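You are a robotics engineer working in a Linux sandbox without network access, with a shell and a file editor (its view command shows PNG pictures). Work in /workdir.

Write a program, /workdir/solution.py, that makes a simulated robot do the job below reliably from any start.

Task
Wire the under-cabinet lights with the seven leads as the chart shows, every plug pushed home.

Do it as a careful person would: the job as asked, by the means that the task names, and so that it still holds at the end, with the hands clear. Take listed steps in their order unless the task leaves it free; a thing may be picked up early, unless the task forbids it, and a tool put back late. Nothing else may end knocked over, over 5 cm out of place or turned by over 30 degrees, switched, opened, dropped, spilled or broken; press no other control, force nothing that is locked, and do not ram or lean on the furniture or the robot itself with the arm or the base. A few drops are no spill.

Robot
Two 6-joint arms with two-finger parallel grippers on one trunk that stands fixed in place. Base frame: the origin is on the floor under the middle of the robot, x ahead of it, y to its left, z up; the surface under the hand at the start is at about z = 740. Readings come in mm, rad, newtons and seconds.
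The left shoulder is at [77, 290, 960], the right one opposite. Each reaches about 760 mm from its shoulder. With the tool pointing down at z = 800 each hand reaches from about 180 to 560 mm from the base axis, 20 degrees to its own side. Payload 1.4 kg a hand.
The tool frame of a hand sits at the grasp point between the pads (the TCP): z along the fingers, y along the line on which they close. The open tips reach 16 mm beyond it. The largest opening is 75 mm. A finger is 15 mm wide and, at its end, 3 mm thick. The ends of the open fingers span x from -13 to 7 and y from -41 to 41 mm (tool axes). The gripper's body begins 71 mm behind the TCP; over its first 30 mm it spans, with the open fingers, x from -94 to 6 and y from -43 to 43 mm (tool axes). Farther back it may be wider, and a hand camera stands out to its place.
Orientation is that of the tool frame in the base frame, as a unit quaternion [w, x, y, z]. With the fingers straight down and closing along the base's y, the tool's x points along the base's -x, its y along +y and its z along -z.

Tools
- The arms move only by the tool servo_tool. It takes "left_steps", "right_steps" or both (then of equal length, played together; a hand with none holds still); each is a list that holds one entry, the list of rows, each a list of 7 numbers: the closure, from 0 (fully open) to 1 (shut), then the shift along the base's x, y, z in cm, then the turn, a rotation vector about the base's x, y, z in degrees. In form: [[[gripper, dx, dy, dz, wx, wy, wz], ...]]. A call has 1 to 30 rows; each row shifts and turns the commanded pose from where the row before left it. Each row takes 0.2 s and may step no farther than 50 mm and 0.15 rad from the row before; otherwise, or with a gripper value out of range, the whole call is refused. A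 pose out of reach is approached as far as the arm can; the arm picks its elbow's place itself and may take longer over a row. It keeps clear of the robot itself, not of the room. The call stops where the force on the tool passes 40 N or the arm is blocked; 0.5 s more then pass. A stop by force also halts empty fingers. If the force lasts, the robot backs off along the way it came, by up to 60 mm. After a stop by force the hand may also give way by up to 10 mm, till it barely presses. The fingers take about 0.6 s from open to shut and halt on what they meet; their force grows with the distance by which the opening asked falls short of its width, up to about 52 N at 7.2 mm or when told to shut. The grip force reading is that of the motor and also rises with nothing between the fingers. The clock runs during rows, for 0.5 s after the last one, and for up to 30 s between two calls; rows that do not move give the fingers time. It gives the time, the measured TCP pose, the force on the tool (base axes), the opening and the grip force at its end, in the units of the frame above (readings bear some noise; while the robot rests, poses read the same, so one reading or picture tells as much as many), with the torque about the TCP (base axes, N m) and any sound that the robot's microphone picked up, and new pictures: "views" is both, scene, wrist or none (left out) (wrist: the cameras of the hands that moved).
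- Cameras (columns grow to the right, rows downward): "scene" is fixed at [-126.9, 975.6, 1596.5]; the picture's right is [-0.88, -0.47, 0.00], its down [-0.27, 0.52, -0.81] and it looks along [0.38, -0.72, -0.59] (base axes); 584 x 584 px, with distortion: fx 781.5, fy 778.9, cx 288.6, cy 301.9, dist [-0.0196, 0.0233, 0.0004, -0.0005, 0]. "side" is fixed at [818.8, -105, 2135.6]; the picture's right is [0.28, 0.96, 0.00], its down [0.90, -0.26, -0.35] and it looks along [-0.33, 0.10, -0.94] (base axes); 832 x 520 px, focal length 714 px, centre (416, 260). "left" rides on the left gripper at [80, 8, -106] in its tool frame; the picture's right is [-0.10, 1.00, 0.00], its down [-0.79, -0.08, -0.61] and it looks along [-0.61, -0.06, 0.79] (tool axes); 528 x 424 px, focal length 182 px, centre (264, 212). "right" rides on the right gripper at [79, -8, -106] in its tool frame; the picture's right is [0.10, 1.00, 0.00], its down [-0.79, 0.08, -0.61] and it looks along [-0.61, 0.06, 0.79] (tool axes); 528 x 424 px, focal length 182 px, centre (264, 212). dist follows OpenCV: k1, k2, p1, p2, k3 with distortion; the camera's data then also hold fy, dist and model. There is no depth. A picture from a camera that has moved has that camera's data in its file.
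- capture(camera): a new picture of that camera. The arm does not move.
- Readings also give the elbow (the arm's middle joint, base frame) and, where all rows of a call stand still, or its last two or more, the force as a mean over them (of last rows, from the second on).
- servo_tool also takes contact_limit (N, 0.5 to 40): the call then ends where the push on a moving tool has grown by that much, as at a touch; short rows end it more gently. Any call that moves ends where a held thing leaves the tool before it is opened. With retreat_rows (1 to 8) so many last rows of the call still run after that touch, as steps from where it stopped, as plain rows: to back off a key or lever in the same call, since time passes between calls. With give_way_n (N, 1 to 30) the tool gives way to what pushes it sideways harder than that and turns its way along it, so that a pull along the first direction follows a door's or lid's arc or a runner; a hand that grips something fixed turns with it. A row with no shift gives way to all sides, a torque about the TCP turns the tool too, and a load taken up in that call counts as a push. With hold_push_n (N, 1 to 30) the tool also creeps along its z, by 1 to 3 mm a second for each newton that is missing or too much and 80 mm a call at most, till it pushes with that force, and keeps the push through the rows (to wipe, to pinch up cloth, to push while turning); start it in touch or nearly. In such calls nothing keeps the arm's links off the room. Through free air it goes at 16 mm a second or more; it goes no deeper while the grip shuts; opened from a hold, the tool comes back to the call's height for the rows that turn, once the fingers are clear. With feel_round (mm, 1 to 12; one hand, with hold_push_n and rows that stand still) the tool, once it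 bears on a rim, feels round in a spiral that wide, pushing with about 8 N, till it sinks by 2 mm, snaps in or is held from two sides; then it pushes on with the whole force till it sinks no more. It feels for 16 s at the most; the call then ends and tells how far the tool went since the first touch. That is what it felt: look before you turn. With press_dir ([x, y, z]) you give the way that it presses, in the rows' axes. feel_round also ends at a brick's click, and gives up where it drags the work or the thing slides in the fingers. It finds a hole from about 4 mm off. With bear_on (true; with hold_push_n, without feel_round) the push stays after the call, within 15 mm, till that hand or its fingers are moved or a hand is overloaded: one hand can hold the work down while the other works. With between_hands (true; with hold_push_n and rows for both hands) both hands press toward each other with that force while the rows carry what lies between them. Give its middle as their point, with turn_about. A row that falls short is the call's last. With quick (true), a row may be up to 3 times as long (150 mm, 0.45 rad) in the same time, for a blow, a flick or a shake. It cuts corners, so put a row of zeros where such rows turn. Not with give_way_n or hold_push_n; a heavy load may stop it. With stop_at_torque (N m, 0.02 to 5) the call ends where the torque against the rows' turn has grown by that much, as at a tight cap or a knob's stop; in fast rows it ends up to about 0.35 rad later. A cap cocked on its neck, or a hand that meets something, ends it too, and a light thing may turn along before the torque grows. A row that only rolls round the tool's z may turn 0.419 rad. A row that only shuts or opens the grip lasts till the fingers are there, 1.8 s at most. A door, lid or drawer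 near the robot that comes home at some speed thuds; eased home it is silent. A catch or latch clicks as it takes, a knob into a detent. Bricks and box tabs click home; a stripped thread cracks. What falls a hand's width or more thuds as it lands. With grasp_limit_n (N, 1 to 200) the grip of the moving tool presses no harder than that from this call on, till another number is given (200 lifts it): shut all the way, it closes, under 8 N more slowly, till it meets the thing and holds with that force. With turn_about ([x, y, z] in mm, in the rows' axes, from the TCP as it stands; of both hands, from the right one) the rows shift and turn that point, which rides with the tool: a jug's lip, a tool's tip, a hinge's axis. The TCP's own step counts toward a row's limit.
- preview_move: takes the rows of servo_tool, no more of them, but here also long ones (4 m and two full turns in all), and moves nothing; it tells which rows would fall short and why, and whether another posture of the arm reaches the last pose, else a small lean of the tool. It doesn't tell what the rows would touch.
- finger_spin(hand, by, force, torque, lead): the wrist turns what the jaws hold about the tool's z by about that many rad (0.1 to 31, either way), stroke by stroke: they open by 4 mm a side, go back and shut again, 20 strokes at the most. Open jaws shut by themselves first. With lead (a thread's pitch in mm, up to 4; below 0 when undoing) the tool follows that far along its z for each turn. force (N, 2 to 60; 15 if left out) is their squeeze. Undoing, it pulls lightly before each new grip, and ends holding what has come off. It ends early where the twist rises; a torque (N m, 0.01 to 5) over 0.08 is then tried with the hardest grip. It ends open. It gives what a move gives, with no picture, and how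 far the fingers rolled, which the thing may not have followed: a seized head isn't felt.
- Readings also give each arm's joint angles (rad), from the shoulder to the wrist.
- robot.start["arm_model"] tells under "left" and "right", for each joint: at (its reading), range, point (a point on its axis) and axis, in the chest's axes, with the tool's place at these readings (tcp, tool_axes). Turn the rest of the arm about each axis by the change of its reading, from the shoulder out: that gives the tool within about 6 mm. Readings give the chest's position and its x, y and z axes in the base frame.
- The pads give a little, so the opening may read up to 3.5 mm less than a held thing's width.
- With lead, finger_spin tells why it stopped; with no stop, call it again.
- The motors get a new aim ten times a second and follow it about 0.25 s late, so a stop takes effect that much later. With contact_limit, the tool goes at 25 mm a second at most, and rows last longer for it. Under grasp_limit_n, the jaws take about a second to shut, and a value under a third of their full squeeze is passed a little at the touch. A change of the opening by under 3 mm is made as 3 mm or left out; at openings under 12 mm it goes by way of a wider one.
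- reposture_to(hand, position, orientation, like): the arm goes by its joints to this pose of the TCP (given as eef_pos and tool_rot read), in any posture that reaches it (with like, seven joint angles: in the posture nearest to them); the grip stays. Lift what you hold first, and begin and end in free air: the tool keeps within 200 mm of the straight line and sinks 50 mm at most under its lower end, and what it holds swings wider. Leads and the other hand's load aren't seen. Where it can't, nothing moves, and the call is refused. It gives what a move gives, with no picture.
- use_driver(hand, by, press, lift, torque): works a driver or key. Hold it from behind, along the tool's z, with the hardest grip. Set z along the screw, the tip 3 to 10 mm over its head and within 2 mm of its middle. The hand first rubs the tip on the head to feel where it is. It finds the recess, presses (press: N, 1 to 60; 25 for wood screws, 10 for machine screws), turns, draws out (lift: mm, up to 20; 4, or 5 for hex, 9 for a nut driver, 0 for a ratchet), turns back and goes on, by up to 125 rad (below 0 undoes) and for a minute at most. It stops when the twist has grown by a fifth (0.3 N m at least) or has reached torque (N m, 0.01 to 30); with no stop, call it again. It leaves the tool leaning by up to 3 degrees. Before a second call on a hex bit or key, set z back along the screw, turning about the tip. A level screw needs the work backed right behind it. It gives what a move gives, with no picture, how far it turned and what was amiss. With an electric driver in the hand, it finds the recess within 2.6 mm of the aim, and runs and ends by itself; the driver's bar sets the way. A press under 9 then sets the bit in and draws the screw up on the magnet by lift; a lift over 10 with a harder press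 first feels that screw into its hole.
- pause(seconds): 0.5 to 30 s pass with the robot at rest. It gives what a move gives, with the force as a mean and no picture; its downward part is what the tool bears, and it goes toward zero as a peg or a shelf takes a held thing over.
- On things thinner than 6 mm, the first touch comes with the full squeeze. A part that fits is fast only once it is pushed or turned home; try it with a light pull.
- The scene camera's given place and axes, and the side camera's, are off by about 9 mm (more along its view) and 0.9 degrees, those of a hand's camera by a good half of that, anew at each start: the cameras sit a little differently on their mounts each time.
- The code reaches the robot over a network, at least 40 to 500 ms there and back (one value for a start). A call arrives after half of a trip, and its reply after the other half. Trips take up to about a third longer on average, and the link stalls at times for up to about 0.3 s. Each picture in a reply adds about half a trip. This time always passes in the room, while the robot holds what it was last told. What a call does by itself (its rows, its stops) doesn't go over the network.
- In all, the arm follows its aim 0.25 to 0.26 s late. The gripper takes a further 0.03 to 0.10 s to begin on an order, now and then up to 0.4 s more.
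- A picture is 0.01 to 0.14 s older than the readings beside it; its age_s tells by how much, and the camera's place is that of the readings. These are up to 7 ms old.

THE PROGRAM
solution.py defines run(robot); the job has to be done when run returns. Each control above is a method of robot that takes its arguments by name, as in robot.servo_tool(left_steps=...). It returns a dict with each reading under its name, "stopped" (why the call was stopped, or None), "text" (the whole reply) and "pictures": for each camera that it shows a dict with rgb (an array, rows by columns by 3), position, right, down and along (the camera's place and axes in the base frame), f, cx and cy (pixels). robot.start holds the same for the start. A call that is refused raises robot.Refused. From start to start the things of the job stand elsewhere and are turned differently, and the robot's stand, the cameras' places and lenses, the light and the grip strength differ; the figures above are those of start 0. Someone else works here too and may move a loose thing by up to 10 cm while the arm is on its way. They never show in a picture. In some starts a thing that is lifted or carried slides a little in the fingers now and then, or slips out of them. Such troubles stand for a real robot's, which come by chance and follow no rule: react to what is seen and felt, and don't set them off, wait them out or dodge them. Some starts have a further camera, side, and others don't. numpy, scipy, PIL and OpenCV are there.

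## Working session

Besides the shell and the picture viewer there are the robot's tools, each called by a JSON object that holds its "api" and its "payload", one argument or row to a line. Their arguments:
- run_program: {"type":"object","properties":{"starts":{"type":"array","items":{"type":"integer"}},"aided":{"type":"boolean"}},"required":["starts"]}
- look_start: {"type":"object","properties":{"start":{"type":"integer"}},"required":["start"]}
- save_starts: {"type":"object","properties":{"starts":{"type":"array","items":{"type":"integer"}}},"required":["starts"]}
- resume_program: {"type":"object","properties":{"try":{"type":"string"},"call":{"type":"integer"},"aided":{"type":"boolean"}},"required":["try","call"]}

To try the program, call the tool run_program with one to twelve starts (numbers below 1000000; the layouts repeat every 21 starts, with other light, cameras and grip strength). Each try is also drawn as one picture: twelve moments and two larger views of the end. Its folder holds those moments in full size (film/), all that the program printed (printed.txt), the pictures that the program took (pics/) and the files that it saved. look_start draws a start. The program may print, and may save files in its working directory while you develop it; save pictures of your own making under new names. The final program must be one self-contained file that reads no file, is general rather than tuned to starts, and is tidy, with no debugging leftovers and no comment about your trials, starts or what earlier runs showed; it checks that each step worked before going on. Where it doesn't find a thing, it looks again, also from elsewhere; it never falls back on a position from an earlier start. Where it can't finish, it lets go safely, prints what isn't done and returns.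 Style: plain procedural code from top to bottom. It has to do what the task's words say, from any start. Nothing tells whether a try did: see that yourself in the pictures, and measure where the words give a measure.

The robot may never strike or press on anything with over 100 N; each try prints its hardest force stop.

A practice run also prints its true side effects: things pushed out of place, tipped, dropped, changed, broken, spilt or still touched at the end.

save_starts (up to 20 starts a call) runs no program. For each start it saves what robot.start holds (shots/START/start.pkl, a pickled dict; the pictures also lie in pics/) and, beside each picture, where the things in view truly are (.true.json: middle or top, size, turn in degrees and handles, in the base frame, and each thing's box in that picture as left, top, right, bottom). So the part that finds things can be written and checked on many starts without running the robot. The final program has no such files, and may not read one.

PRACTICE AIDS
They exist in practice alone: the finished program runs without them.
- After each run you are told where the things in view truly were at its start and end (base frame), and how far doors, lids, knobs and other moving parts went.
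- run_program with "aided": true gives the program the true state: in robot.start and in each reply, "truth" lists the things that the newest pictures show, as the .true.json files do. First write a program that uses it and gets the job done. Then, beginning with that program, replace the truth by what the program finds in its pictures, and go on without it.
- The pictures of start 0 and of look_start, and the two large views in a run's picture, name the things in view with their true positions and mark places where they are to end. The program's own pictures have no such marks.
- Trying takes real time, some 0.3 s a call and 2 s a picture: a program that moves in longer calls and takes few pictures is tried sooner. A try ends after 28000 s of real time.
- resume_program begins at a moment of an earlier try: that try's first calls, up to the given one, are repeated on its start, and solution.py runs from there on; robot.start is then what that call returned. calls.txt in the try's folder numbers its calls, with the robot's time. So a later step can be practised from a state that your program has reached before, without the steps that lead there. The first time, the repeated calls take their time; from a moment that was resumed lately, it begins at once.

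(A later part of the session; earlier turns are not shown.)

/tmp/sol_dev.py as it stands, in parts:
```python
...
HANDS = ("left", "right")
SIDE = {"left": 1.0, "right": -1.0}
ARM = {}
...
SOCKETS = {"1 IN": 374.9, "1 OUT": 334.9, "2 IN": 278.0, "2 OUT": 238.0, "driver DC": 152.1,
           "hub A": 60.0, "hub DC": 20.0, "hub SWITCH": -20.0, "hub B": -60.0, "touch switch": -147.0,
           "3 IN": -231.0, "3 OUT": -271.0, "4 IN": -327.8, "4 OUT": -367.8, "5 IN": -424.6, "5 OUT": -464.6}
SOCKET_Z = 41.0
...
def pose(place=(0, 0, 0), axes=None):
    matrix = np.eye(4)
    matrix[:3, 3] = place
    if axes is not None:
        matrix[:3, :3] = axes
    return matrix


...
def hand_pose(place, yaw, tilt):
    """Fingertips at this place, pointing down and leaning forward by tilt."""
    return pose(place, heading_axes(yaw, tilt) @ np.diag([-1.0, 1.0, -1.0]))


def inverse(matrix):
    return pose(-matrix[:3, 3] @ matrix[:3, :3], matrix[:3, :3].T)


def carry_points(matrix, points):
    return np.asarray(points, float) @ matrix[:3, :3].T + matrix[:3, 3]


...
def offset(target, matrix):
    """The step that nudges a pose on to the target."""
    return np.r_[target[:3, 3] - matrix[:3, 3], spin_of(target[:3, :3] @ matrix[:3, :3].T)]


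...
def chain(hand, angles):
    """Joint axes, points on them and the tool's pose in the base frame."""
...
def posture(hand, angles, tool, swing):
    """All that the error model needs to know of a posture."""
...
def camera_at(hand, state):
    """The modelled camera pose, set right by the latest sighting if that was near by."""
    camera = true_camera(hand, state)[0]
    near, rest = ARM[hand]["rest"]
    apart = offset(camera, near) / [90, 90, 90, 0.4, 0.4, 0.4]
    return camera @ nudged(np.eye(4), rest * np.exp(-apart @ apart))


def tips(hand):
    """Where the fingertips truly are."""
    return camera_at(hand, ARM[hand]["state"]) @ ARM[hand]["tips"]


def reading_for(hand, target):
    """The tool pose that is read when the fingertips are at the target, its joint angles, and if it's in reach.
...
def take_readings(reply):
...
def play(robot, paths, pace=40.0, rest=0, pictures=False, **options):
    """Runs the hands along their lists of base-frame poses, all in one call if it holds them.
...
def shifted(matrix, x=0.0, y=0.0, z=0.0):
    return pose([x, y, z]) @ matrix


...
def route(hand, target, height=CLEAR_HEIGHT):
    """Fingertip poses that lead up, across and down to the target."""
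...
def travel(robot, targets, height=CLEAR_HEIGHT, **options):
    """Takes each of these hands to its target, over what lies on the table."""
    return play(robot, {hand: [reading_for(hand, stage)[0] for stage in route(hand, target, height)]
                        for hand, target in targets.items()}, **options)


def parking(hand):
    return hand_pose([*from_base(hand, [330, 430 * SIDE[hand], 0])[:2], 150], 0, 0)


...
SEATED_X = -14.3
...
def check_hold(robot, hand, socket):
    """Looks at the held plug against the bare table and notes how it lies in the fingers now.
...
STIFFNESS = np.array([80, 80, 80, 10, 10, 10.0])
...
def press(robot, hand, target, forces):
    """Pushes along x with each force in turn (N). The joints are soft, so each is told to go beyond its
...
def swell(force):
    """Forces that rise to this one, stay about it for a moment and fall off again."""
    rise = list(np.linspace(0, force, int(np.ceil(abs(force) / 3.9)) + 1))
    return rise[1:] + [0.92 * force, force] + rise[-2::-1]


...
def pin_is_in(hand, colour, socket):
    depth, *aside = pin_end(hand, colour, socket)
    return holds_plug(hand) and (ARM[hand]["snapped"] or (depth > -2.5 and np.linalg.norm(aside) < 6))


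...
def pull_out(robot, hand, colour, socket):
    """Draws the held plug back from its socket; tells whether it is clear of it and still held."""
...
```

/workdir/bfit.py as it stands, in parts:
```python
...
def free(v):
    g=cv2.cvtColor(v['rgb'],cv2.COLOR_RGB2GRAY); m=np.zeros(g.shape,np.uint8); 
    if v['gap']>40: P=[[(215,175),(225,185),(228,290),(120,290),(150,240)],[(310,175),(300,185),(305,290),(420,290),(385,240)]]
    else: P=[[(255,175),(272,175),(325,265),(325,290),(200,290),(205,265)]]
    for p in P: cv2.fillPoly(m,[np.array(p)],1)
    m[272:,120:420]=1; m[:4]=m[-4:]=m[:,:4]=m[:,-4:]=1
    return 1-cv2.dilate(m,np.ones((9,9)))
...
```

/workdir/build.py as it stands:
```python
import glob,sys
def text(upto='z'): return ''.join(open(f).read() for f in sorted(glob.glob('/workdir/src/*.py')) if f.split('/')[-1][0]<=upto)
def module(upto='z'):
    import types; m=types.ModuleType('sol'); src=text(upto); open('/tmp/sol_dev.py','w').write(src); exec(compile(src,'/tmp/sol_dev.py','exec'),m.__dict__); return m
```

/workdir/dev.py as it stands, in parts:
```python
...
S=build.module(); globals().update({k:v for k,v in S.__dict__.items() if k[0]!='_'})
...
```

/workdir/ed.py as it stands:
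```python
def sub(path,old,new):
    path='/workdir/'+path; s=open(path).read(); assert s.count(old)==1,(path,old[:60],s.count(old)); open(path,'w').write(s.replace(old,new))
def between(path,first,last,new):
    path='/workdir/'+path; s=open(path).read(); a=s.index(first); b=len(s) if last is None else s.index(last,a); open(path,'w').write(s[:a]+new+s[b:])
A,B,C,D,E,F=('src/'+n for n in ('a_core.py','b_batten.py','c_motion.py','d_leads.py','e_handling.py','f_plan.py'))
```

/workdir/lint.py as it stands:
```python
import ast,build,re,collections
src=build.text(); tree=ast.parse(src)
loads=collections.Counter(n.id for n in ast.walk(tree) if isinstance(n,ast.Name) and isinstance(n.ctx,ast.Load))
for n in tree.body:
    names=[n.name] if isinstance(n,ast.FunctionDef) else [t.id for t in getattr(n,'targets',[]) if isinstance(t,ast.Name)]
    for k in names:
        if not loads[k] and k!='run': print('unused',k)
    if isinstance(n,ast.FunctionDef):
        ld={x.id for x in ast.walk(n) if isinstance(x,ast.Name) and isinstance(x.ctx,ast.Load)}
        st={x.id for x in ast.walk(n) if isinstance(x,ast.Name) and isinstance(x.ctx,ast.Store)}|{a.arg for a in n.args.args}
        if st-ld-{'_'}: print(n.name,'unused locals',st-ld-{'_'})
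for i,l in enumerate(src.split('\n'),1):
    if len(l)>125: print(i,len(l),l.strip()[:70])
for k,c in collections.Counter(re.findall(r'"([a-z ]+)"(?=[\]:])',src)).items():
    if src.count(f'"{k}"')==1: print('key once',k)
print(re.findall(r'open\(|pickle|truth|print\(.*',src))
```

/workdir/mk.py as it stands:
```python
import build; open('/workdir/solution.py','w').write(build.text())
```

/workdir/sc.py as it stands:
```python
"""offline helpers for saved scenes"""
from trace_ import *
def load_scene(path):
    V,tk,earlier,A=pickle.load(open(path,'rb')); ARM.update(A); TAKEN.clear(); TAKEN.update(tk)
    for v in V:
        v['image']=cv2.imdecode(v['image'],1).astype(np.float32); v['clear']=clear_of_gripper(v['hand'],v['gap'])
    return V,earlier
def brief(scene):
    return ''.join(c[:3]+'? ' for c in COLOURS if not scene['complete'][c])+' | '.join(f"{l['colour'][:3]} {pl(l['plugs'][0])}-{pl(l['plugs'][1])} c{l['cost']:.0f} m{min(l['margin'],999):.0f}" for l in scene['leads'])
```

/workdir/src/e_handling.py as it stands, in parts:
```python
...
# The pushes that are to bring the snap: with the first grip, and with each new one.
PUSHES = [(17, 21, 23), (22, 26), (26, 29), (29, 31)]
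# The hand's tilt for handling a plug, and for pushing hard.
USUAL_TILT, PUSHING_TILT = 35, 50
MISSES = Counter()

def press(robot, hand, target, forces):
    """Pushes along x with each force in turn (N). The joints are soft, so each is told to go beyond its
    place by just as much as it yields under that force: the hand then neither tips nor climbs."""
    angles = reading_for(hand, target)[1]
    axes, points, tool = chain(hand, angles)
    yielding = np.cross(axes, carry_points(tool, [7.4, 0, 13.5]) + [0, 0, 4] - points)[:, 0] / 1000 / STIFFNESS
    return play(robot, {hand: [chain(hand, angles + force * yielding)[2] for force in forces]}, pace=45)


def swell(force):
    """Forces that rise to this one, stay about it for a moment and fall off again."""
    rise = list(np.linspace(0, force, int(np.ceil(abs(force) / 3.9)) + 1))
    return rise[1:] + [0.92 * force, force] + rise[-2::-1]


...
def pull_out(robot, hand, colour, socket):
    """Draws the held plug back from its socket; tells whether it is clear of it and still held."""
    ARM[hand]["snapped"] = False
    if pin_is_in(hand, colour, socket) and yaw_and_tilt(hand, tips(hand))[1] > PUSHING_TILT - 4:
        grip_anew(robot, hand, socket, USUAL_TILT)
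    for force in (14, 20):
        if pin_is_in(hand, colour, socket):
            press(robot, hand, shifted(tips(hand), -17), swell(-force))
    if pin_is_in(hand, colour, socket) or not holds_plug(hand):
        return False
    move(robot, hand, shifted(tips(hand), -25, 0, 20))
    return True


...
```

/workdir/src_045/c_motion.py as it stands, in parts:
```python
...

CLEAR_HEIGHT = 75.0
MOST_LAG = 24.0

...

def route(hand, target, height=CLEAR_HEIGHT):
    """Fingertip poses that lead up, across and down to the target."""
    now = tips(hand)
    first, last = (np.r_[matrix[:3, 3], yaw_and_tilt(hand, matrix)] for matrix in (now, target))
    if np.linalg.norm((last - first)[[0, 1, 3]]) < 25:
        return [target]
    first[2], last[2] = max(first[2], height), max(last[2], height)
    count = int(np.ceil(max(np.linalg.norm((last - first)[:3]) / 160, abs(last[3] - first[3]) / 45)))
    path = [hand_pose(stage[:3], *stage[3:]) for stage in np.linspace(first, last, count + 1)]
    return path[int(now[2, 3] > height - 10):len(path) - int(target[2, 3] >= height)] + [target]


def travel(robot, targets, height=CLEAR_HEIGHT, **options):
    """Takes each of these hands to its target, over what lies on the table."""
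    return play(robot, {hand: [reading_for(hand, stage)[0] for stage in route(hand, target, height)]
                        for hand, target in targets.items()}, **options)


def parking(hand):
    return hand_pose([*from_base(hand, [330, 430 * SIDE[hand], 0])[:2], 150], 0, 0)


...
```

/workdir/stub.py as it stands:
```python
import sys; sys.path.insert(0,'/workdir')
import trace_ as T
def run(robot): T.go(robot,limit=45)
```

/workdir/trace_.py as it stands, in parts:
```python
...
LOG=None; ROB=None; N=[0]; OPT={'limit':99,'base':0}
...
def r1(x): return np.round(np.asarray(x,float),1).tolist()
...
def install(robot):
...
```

View /workdir/runs/047_start108/film.png

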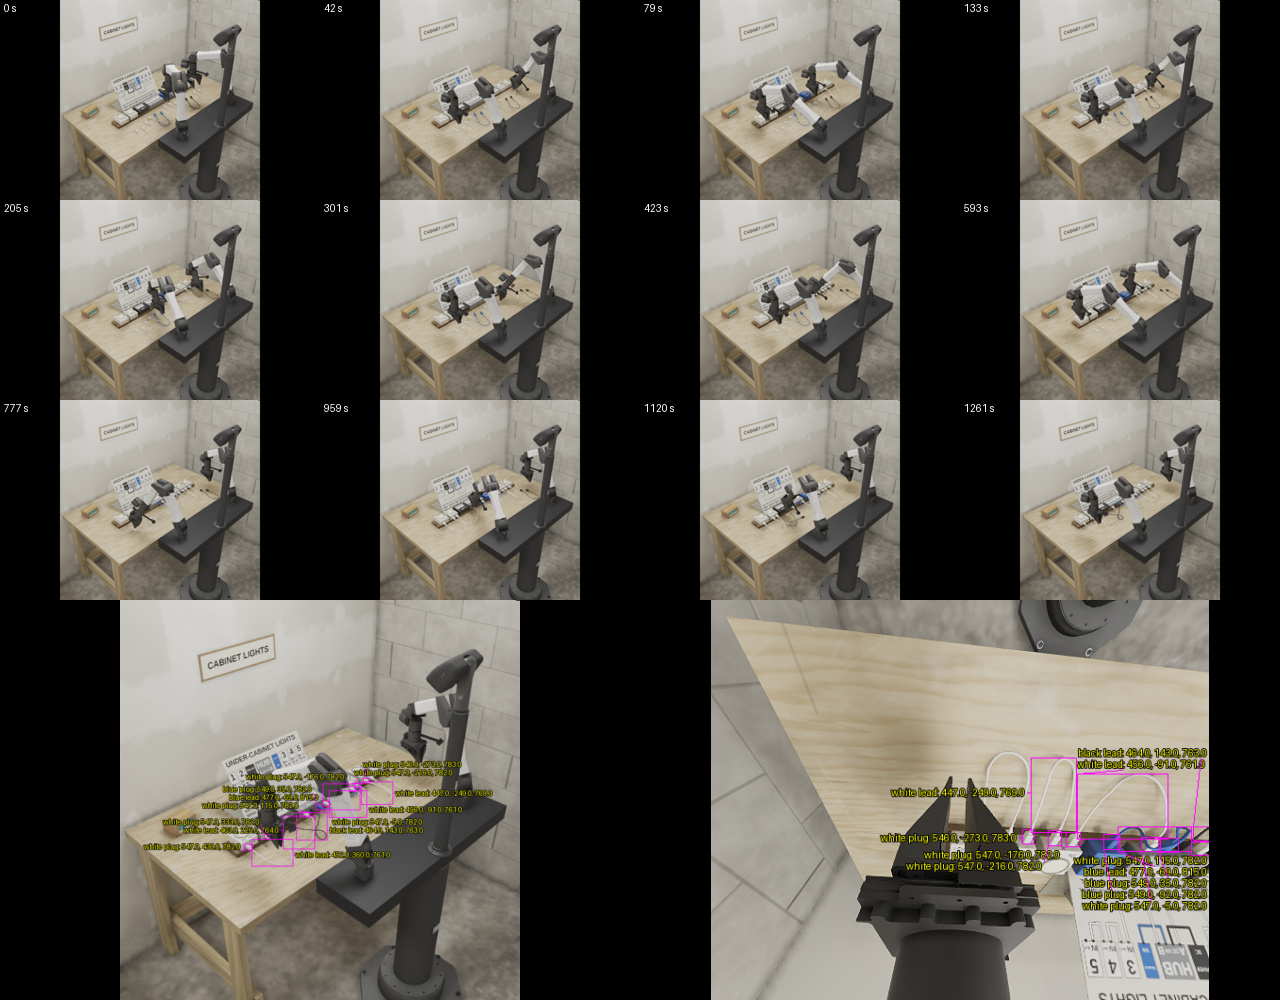

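View /workdir/v/a.png

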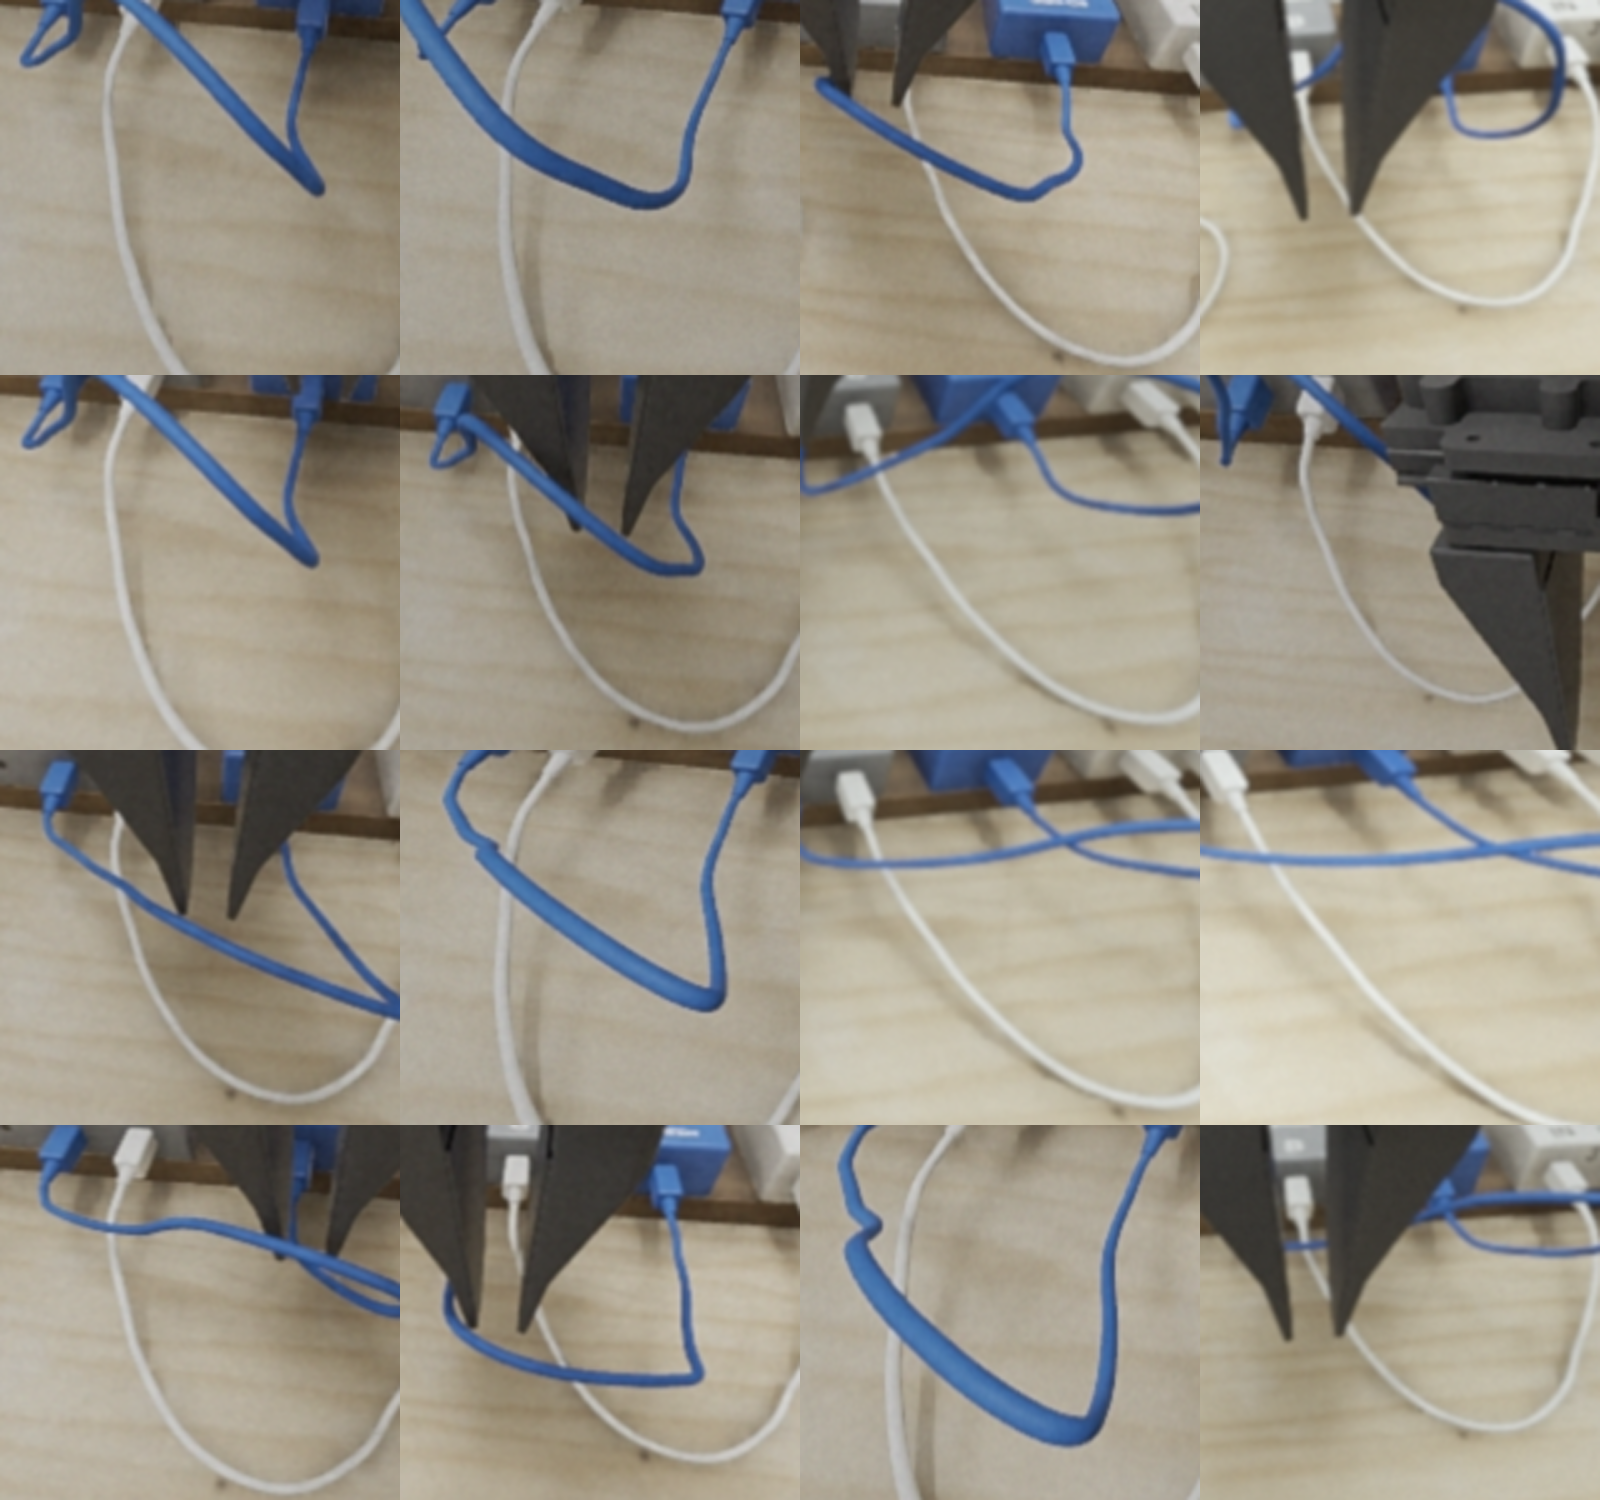

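```bash
cd /workdir
cat > t40.py <<'EOF'
from sc import *
load_scene('runs/047_start109/scene09.pkl')
for hand,y in (('right',-147),('right',-425),('right',20),('left',375),('left',-20)):
  for tilt in (35,):
    target=hand_pose([-41,y,38],0,tilt); tool0,angles,ok=reading_for(hand,target)
    axes,points,tool=chain(hand,angles); tip=carry_points(tool,[7.4,0,13.5])
    J=np.cross(axes,tip+[0,0,4]-points)/1000; C=J.T/S.STIFFNESS@J*1000
    print(hand,y,ok,'Cxx %.1f Czx %.1f Czz %.1f'%(C[0,0],C[2,0],C[2,2]),[ (F,r1(carry_points(chain(hand,angles+F*J[:,0]/S.STIFFNESS)[2],[7.4,0,13.5])-tip),round(np.degrees(offset(chain(hand,angles+F*J[:,0]/S.STIFFNESS)[2],tool)[4]))) for F in (-4,-8,-14,-20)])
EOF
python t40.py; grep -h -B1 -A0 "pulled out" runs/04[237]_*/log.txt | grep press | sed -e 's/.*press//' | cut -c1-70 | sort | uniq -c | sort -k3 | head -50
```

```text
right -147 True Cxx 7.4 Czx 4.5 Czz 4.3 [(-4, [-30.5, -4.6, -16.3], 6), (-8, [-62.0, -10.1, -29.3], 13), (-14, [-110.3, -19.9, -42.3], 22), (-20, [-158.8, -31.1, -47.5], 32)]
right -425 True Cxx 7.1 Czx 4.5 Czz 4.3 [(-4, [-29.6, 5.3, -16.6], 6), (-8, [-60.3, 11.4, -29.9], 13), (-14, [-107.6, 21.8, -43.7], 22), (-20, [-155.3, 33.4, -49.6], 32)]
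right 20 True Cxx 6.7 Czx 3.7 Czz 5.2 [(-4, [-27.6, -3.3, -13.5], 5), (-8, [-55.6, -8.0, -24.8], 11), (-14, [-98.0, -17.5, -37.1], 19), (-20, [-140.1, -29.2, -43.8], 27)]
left 375 True Cxx 8.1 Czx 4.4 Czz 3.7 [(-4, [-33.4, -3.2, -15.8], 7), (-8, [-67.9, -6.9, -27.8], 14), (-14, [-120.6, -13.1, -38.1], 24), (-20, [-173.0, -19.9, -39.4], 35)]
left -20 True Cxx 6.5 Czx 3.5 Czz 4.9 [(-4, [-26.8, 3.9, -12.9], 5), (-8, [-54.1, 9.2, -23.5], 11), (-14, [-95.2, 19.2, -35.0], 19), (-20, [-136.1, 31.3, -40.8], 27)]
      1  0.0 -14.0 pin [-12.2, -2.2, -5.3] ypr [-0.3, -0.9, 0.5] gap 13.1
      1  0.0 -14.0 pin [-13.2, 1.1, -1.6] ypr [0.1, -0.9, -0.3] gap 13.0
      1  0.0 -14.0 pin [-15.9, -1.1, -4.4] ypr [-0.4, -1.3, -0.2] gap 13.0
      1  0.0 -14.0 pin [-15.9, 3.4, -8.7] ypr [-0.1, -1.4, 0.7] gap 13.1
      1  0.0 -14.0 pin [-16.0, 0.1, -4.1] ypr [-0.3, -0.7, -0.1] gap 13.0
      1  0.0 -14.0 pin [-16.1, -0.3, -5.5] ypr [0.3, -0.9, 0.1] gap 13.0
      1  0.0 -14.0 pin [-16.6, -1.0, -3.3] ypr [-0.4, -0.9, -0.3] gap 13.0
      1  0.0 -14.0 pin [-16.6, 1.1, -5.2] ypr [-0.1, -1.0, -0.0] gap 13.0
      1  0.0 -14.0 pin [-16.9, -1.7, -6.7] ypr [0.3, -1.8, -0.2] gap 13.2
      1  0.0 -14.0 pin [-17.4, -0.6, -8.4] ypr [-0.2, -0.9, 0.0] gap 13.1
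      1  0.0 -14.0 pin [-17.8, -0.9, -7.5] ypr [0.4, -1.8, -0.4] gap 13.0
      1  0.0 -14.0 pin [-18.1, -0.0, -5.4] ypr [-0.2, -0.7, 0.2] gap 13.0
      1  0.0 -14.0 pin [-19.7, 0.9, -7.3] ypr [0.1, -2.6, 0.5] gap 13.0
      1  0.0 -14.0 pin [-19.9, -3.2, -9.1] ypr [0.3, -2.1, -0.7] gap 13.0
      1  0.0 -14.0 pin [-20.2, 0.8, -7.8] ypr [0.5, -2.2, -0.5] gap 13.1
      1  0.0 -14.0 pin [-20.6, -1.0, -9.6] ypr [-0.2, -2.4, -0.1] gap 13.2
      1  0.0 -14.0 pin [-20.8, -1.3, -9.9] ypr [0.9, -2.4, -0.4] gap 13.0
      1  0.0 -14.0 pin [-21.3, -4.7, -10.4] ypr [0.5, -2.7, -1.3] gap 13.0
      1  0.0 -14.0 pin [-21.8, 1.3, -8.8] ypr [-0.0, -2.4, 0.1] gap 13.0
      1  0.0 -14.0 pin [-22.1, -2.5, -11.0] ypr [0.4, -2.8, -0.5] gap 13.2
      1  0.0 -14.0 pin [-22.6, 0.8, -9.7] ypr [-0.1, -2.5, 0.1] gap 13.0
      1  0.0 -14.0 pin [-22.7, 0.6, -8.6] ypr [-0.6, -2.2, 1.2] gap 13.1
      1  0.0 -14.0 pin [-74.3, -7.5, -35.4] ypr [2.3, -13.0, -2.4] gap 13.0
```

```bash
cd /workdir; PYTHONPATH=/workdir python - <<'EOF'
from ed import *
between(E,'def press(','def swell','''def press(robot, hand, target, forces):
    """Pushes along x with each force in turn (N). The joints are soft, so each is told to go beyond its
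    place by just as much as it yields under that force: the hand then neither tips nor climbs.
    A firm pull also lifts, or the hand would swing down on to the table when the plug comes free."""
    angles = reading_for(hand, target)[1]
    axes, points, tool = chain(hand, angles)
    yielding = np.cross(axes, carry_points(tool, [7.4, 0, 13.5]) + [0, 0, 4] - points) / 1000 / STIFFNESS[:, None]
    loads = [[force, 0, 0.9 * max(-force - 4, 0)] for force in forces]
    return play(robot, {hand: [chain(hand, angles + yielding @ load)[2] for load in loads]}, pace=45)


''')
sub(E,'''    for force in (14, 20):
        if pin_is_in(hand, colour, socket):
            press(robot, hand, shifted(tips(hand), -17), swell(-force))
''','''    for force in PULLS:
        if pin_is_in(hand, colour, socket):
            press(robot, hand, shifted(tips(hand), -17), swell(-force))
''')
sub(E,'''PUSHES = [(17, 21, 23), (22, 26), (26, 29), (29, 31)]
''','''PUSHES = [(17, 21, 23), (22, 26), (26, 29), (29, 31)]
PULLS = (6, 9, 12, 15, 18, 21)
''')
EOF
cat > t40.py <<'EOF'
from sc import *
load_scene('runs/047_start109/scene09.pkl')
for hand,y in (('right',-147),('right',20),('left',375)):
  for tilt in (35,45):
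    target=hand_pose([-41,y,38],0,tilt); tool0,angles,ok=reading_for(hand,target)
    axes,points,tool=chain(hand,angles); tip=carry_points(tool,[7.4,0,13.5])
    J=np.cross(axes,tip+[0,0,4]-points)/1000/S.STIFFNESS[:,None]; P=lambda F:chain(hand,angles+J@[-F,0,.9*max(F-4,0)])[2]
    print(hand,y,tilt,[ (F,np.round(carry_points(P(F),[7.4,0,13.5])-tip)[::2].tolist(),round(np.degrees(offset(P(F),tool)[4]))) for F in (6,9,12,15,21)])
EOF
python t40.py
cat > exp3.py <<'EOF'
from sc import *
import trace_ as T
def run(robot,scene='/workdir/runs/047_start109/scene09.pkl',hand='right',colour='blue',socket='touch switch'):
    rob=T.install(robot); load_scene(scene)
    for h in HANDS: ARM[h]['sightings']=[]
    S.take_readings(robot.start)
    for h in HANDS: ARM[h]['aim']=ARM[h]['tool']
    ARM[hand]['closure']=1.0; ARM[hand]['held']=inverse(tips(hand))@pose([SEATED_X-3.5,SOCKETS[socket],SOCKET_Z]); T.OPT['pin']=(colour,socket)
    print(S.pull_out(rob,hand,colour,socket)); print(S.check_hold(rob,hand,socket)); T.LOG.flush(); print(open('log.txt').read())
EOF
cat > solution.py <<'EOF'
import sys; sys.path.insert(0,'/workdir')
from exp3 import run
EOF
```

```text
right -147 35 [(6, [-38.0, -17.0], 8), (9, [-48.0, -17.0], 10), (12, [-59.0, -18.0], 12), (15, [-70.0, -17.0], 14), (21, [-91.0, -16.0], 18)]
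right -147 45 [(6, [-30.0, -19.0], 6), (9, [-36.0, -19.0], 7), (12, [-42.0, -20.0], 9), (15, [-49.0, -20.0], 10), (21, [-61.0, -20.0], 12)]
right 20 35 [(6, [-35.0, -11.0], 6), (9, [-45.0, -7.0], 8), (12, [-56.0, -4.0], 10), (15, [-67.0, 1.0], 11), (21, [-90.0, 9.0], 14)]
right 20 45 [(6, [-28.0, -13.0], 5), (9, [-35.0, -9.0], 6), (12, [-42.0, -5.0], 6), (15, [-49.0, -0.0], 7), (21, [-64.0, 8.0], 9)]
left 375 35 [(6, [-42.0, -17.0], 9), (9, [-55.0, -18.0], 11), (12, [-68.0, -19.0], 14), (15, [-81.0, -19.0], 16), (21, [-107.0, -18.0], 22)]
left 375 45 [(6, [-35.0, -20.0], 8), (9, [-44.0, -22.0], 9), (12, [-52.0, -24.0], 11), (15, [-60.0, -26.0], 12), (21, [-77.0, -28.0], 15)]
```

{"api": "resume_program", "payload": {
  "try": "047_start109",
  "call": 271
}}

```text
start 109: the program ran to its end; ended at 679 s after 7 calls; force stops 0; side effects: uc blue2 lead b is still touched; picture: runs/048_start109/film.png
truly, at the start (base frame, mm): white lead middle [258.0, 333.0, 743.0]; white plug middle [361.0, 352.0, 747.0], turned -96.0 degrees; white plug middle [354.0, 292.0, 747.0], turned -96.0 degrees; white lead middle [355.0, 242.0, 743.0]; white plug middle [463.0, 235.0, 747.0], turned -114.0 degrees; white plug middle [439.0, 180.0, 747.0], turned -113.0 degrees; blue lead middle [279.0, 31.0, 743.0]; blue plug middle [374.0, 86.0, 747.0], turned -76.0 degrees; blue plug middle [388.0, 28.0, 747.0], turned -76.0 degrees; white lead middle [341.0, -77.0, 743.0]; white plug middle [437.0, -42.0, 747.0], turned -83.0 degrees; white plug middle [444.0, -102.0, 747.0], turned -83.0 degrees; white lead middle [251.0, -173.0, 743.0]; white plug middle [342.0, -122.0, 747.0], turned -77.0 degrees; white plug middle [357.0, -179.0, 747.0], turned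 -81.0 degrees; black lead middle [315.0, -179.0, 746.0]
truly, at the end (base frame, mm): white lead middle [258.0, 333.0, 743.0]; white plug middle [361.0, 352.0, 747.0], turned -96.0 degrees; white plug middle [354.0, 292.0, 747.0], turned -96.0 degrees; white lead middle [355.0, 242.0, 743.0]; white plug middle [463.0, 235.0, 747.0], turned -114.0 degrees; white plug middle [439.0, 180.0, 747.0], turned -113.0 degrees; blue lead middle [271.0, -129.0, 776.0]; blue plug middle [337.0, -31.0, 749.0], turned -49.0 degrees; blue plug middle [382.0, -143.0, 792.0], turned -90.0 degrees; white lead middle [406.0, -139.0, 761.0]; white plug middle [497.0, -55.0, 782.0], turned -89.0 degrees; white plug middle [497.0, -226.0, 782.0], turned -90.0 degrees; white lead middle [398.0, -298.0, 761.0]; white plug middle [497.0, -266.0, 782.0], turned -90.0 degrees; white plug middle [497.0, -323.0, 782.0], turned -90.0 degrees; black lead middle [302.0, -489.0, 744.0]
True
True
[1 665s]     press 0.0 -6.0 pin [6.9, 1.7, 0.9] ypr [-0.6, 2.8, 1.5] gap 13.0
[2 667s]     press 0.0 -9.0 pin [6.6, 1.8, 2.6] ypr [-1.2, 5.7, 2.7] gap 13.0
[3 670s]     press 0.0 -12.0 pin [6.3, 1.5, 3.9] ypr [-1.5, 8.3, 3.6] gap 13.0
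[4 672s]     press 0.0 -15.0 pin [5.0, 1.4, 5.3] ypr [-2.1, 10.7, 4.9] gap 13.0
[5 676s]     press 0.0 -18.0 pin [-15.9, 1.9, 0.9] ypr [-1.7, 9.9, 4.8] gap 13.0
[6 676s]   pulled out True
[7 679s]     hold [-6.0, 0.6, 1.8] ang 35.0 -> [-5.0, 0.6, 3.3] ang 36.0 [-131.7, -147.6, 53.7] ypr [-0.2, -30.8, -0.2]
```

```bash
cd /workdir; PYTHONPATH=/workdir python - <<'EOF'
from ed import *
sub(E,'''    for force in PULLS:
        if pin_is_in(hand, colour, socket):
            press(robot, hand, shifted(tips(hand), -17), swell(-force))
''','''    outside = shifted(tips(hand), -17)
    for force in PULLS:
        if pin_is_in(hand, colour, socket):
            press(robot, hand, outside, swell(-force))
''')
EOF
```

```text
(no output)
```

{"api": "resume_program", "payload": {
  "try": "047_start109",
  "call": 271
}}

```text
start 109: the program ran to its end; ended at 673 s after 5 calls; force stops 0; side effects: uc blue2 lead b is still touched; picture: runs/049_start109/film.png
truly, at the start (base frame, mm): white lead middle [258.0, 333.0, 743.0]; white plug middle [361.0, 352.0, 747.0], turned -96.0 degrees; white plug middle [354.0, 292.0, 747.0], turned -96.0 degrees; white lead middle [355.0, 242.0, 743.0]; white plug middle [463.0, 235.0, 747.0], turned -114.0 degrees; white plug middle [439.0, 180.0, 747.0], turned -113.0 degrees; blue lead middle [279.0, 31.0, 743.0]; blue plug middle [374.0, 86.0, 747.0], turned -76.0 degrees; blue plug middle [388.0, 28.0, 747.0], turned -76.0 degrees; white lead middle [341.0, -77.0, 743.0]; white plug middle [437.0, -42.0, 747.0], turned -83.0 degrees; white plug middle [444.0, -102.0, 747.0], turned -83.0 degrees; white lead middle [251.0, -173.0, 743.0]; white plug middle [342.0, -122.0, 747.0], turned -77.0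 degrees; white plug middle [357.0, -179.0, 747.0], turned -81.0 degrees; black lead middle [315.0, -179.0, 746.0]
truly, at the end (base frame, mm): white lead middle [258.0, 333.0, 743.0]; white plug middle [361.0, 352.0, 747.0], turned -96.0 degrees; white plug middle [354.0, 292.0, 747.0], turned -96.0 degrees; white lead middle [355.0, 242.0, 743.0]; white plug middle [463.0, 235.0, 747.0], turned -114.0 degrees; white plug middle [439.0, 180.0, 747.0], turned -113.0 degrees; blue lead middle [270.0, -129.0, 771.0]; blue plug middle [339.0, -34.0, 747.0], turned -51.0 degrees; blue plug middle [384.0, -142.0, 794.0], turned -90.0 degrees; white lead middle [406.0, -139.0, 761.0]; white plug middle [497.0, -55.0, 782.0], turned -89.0 degrees; white plug middle [497.0, -226.0, 782.0], turned -90.0 degrees; white lead middle [398.0, -298.0, 761.0]; white plug middle [497.0, -266.0, 782.0], turned -90.0 degrees; white plug middle [497.0, -323.0, 782.0], turned -90.0 degrees; black lead middle [302.0, -489.0, 744.0]
True
True
[1 665s]     press 0.0 -6.0 pin [7.0, 1.7, 0.9] ypr [-0.6, 2.8, 1.6] gap 13.0
[2 667s]     press 0.0 -9.0 pin [6.5, 1.8, 1.0] ypr [-0.6, 2.7, 1.4] gap 13.0
[3 670s]     press 0.0 -12.0 pin [-11.8, -0.3, -4.0] ypr [0.2, -0.6, 0.2] gap 13.0
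[4 670s]   pulled out True
[5 673s]     hold [-6.0, 0.6, 1.8] ang 35.0 -> [-6.5, 0.6, 1.1] ang 36.0 [-129.9, -147.3, 56.5] ypr [0.1, -30.7, -0.3]
```

```bash
cd /workdir; PYTHONPATH=/workdir python - <<'EOF'
from ed import *
sub(C,'CLEAR_HEIGHT = 75.0\n','''# Heights at which the fingertips clear what lies on the table, and a loop that stands upright.
CLEAR_HEIGHT, LOOP_HEIGHT = 75.0, 165.0
''')
sub(C,'''def route(hand, target, height=CLEAR_HEIGHT):
    """Fingertip poses that lead up, across and down to the target."""
    now = tips(hand)
''','''def route(hand, target, height):
    """Fingertip poses that lead up, across and down to the target. With no height given, a long way goes high."""
    now = tips(hand)
    height = height or (LOOP_HEIGHT if abs(target[1, 3] - now[1, 3]) > 150 else CLEAR_HEIGHT)
''')
sub(C,'def travel(robot, targets, height=CLEAR_HEIGHT, **options):','def travel(robot, targets, height=None, **options):')
sub(C,'0])[:2], 150], 0, 0)','0])[:2], LOOP_HEIGHT], 0, 0)')
EOF
python lint.py | grep -v "key once"; cat > t41.py <<'EOF'
from sc import *
for f in ('047_start108/scene15','047_start112/scene05','045'):
    if f=='045': break
    load_scene(f'runs/{f}.pkl')
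    for h in HANDS:
        print(h,'park',reading_for(h,parking(h))[2],np.round(reading_for(h,parking(h))[1],2))
        for x,tilt in ((-54,-10),(-190,-20),(-60,0),(-30,35),(-30,50),(-120,0),(-200,0),(-200,35)):
            o=[]
            for y in SIDE[h]*np.array([-100,0,150,300,450,560]):
                t=hand_pose([x,y,165],0,tilt); tool,a,ok=reading_for(h,t)
                got=camera_at(h,posture(h,a,tool,0))@ARM[h]['tips']; d=offset(got,t)
                o.append('.' if ok else f"{np.linalg.norm(d[:3]):.0f}/{np.degrees(np.linalg.norm(d[3:])):.0f}")
            print('  ',x,tilt,*o)
EOF
python t41.py
```

```text
['print("Not done: the batten with the lights wasn\'t found; no lead is plugged in.")', 'print(f"Not done: the {colour} lead from {first} to {second}.")']
left park True [-0.38  0.35  1.66  1.1   1.56 -0.33]
   -54 -10 45/35 6/25 5/16 5/15 6/22 43/31
   -190 -20 5/18 4/11 3/7 3/7 8/9 4/15
   -60 0 47/26 4/16 2/5 1/4 3/13 42/23
   -30 35 88/13 . . . . 13/2
   -30 50 . . . . . .
   -120 0 4/16 1/4 . . 0/1 3/13
   -200 0 1/4 . . . . 0/1
   -200 35 . . . . . .
right park True [-0.37  0.36  1.64  1.11  1.58 -0.34]
   -54 -10 53/46 48/36 6/23 5/15 5/16 6/23
   -190 -20 36/32 6/20 8/9 3/7 3/7 8/9
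   -60 0 54/39 50/28 3/13 1/4 2/6 3/13
   -30 35 59/17 129/19 . . . .
   -30 50 56/5 . . . . .
   -120 0 52/31 4/18 1/1 . . 1/1
   -200 0 39/20 2/6 . . . .
   -200 35 82/13 . . . . .
left park True [-0.36  0.37  1.62  1.12  1.57 -0.38]
   -54 -10 5/22 4/12 3/8 3/9 5/17 7/29
   -190 -20 7/8 2/5 1/3 2/3 5/7 4/14
   -60 0 3/13 1/2 . . 2/8 5/21
   -30 35 . . . . . 1/1
   -30 50 . . . . . .
   -120 0 1/3 . . . . 3/12
   -200 0 . . . . . 1/1
   -200 35 . . . . . .
right park True [-0.37  0.36  1.64  1.11  1.58 -0.39]
   -54 -10 55/46 49/35 5/17 3/9 2/8 3/10
   -190 -20 44/34 5/19 5/7 1/3 1/2 2/4
   -60 0 55/40 49/27 2/8 . . 0/0
   -30 35 55/21 1/7 . . . .
   -30 50 52/11 . . . . .
   -120 0 53/33 4/18 . . . .
   -200 0 45/24 2/8 . . . .
   -200 35 49/9 . . . . .
```

```bash
cd /workdir; python mk.py; cp solution.py sol_050.py; cp stub.py solution.py
```

```text
(no output)
```

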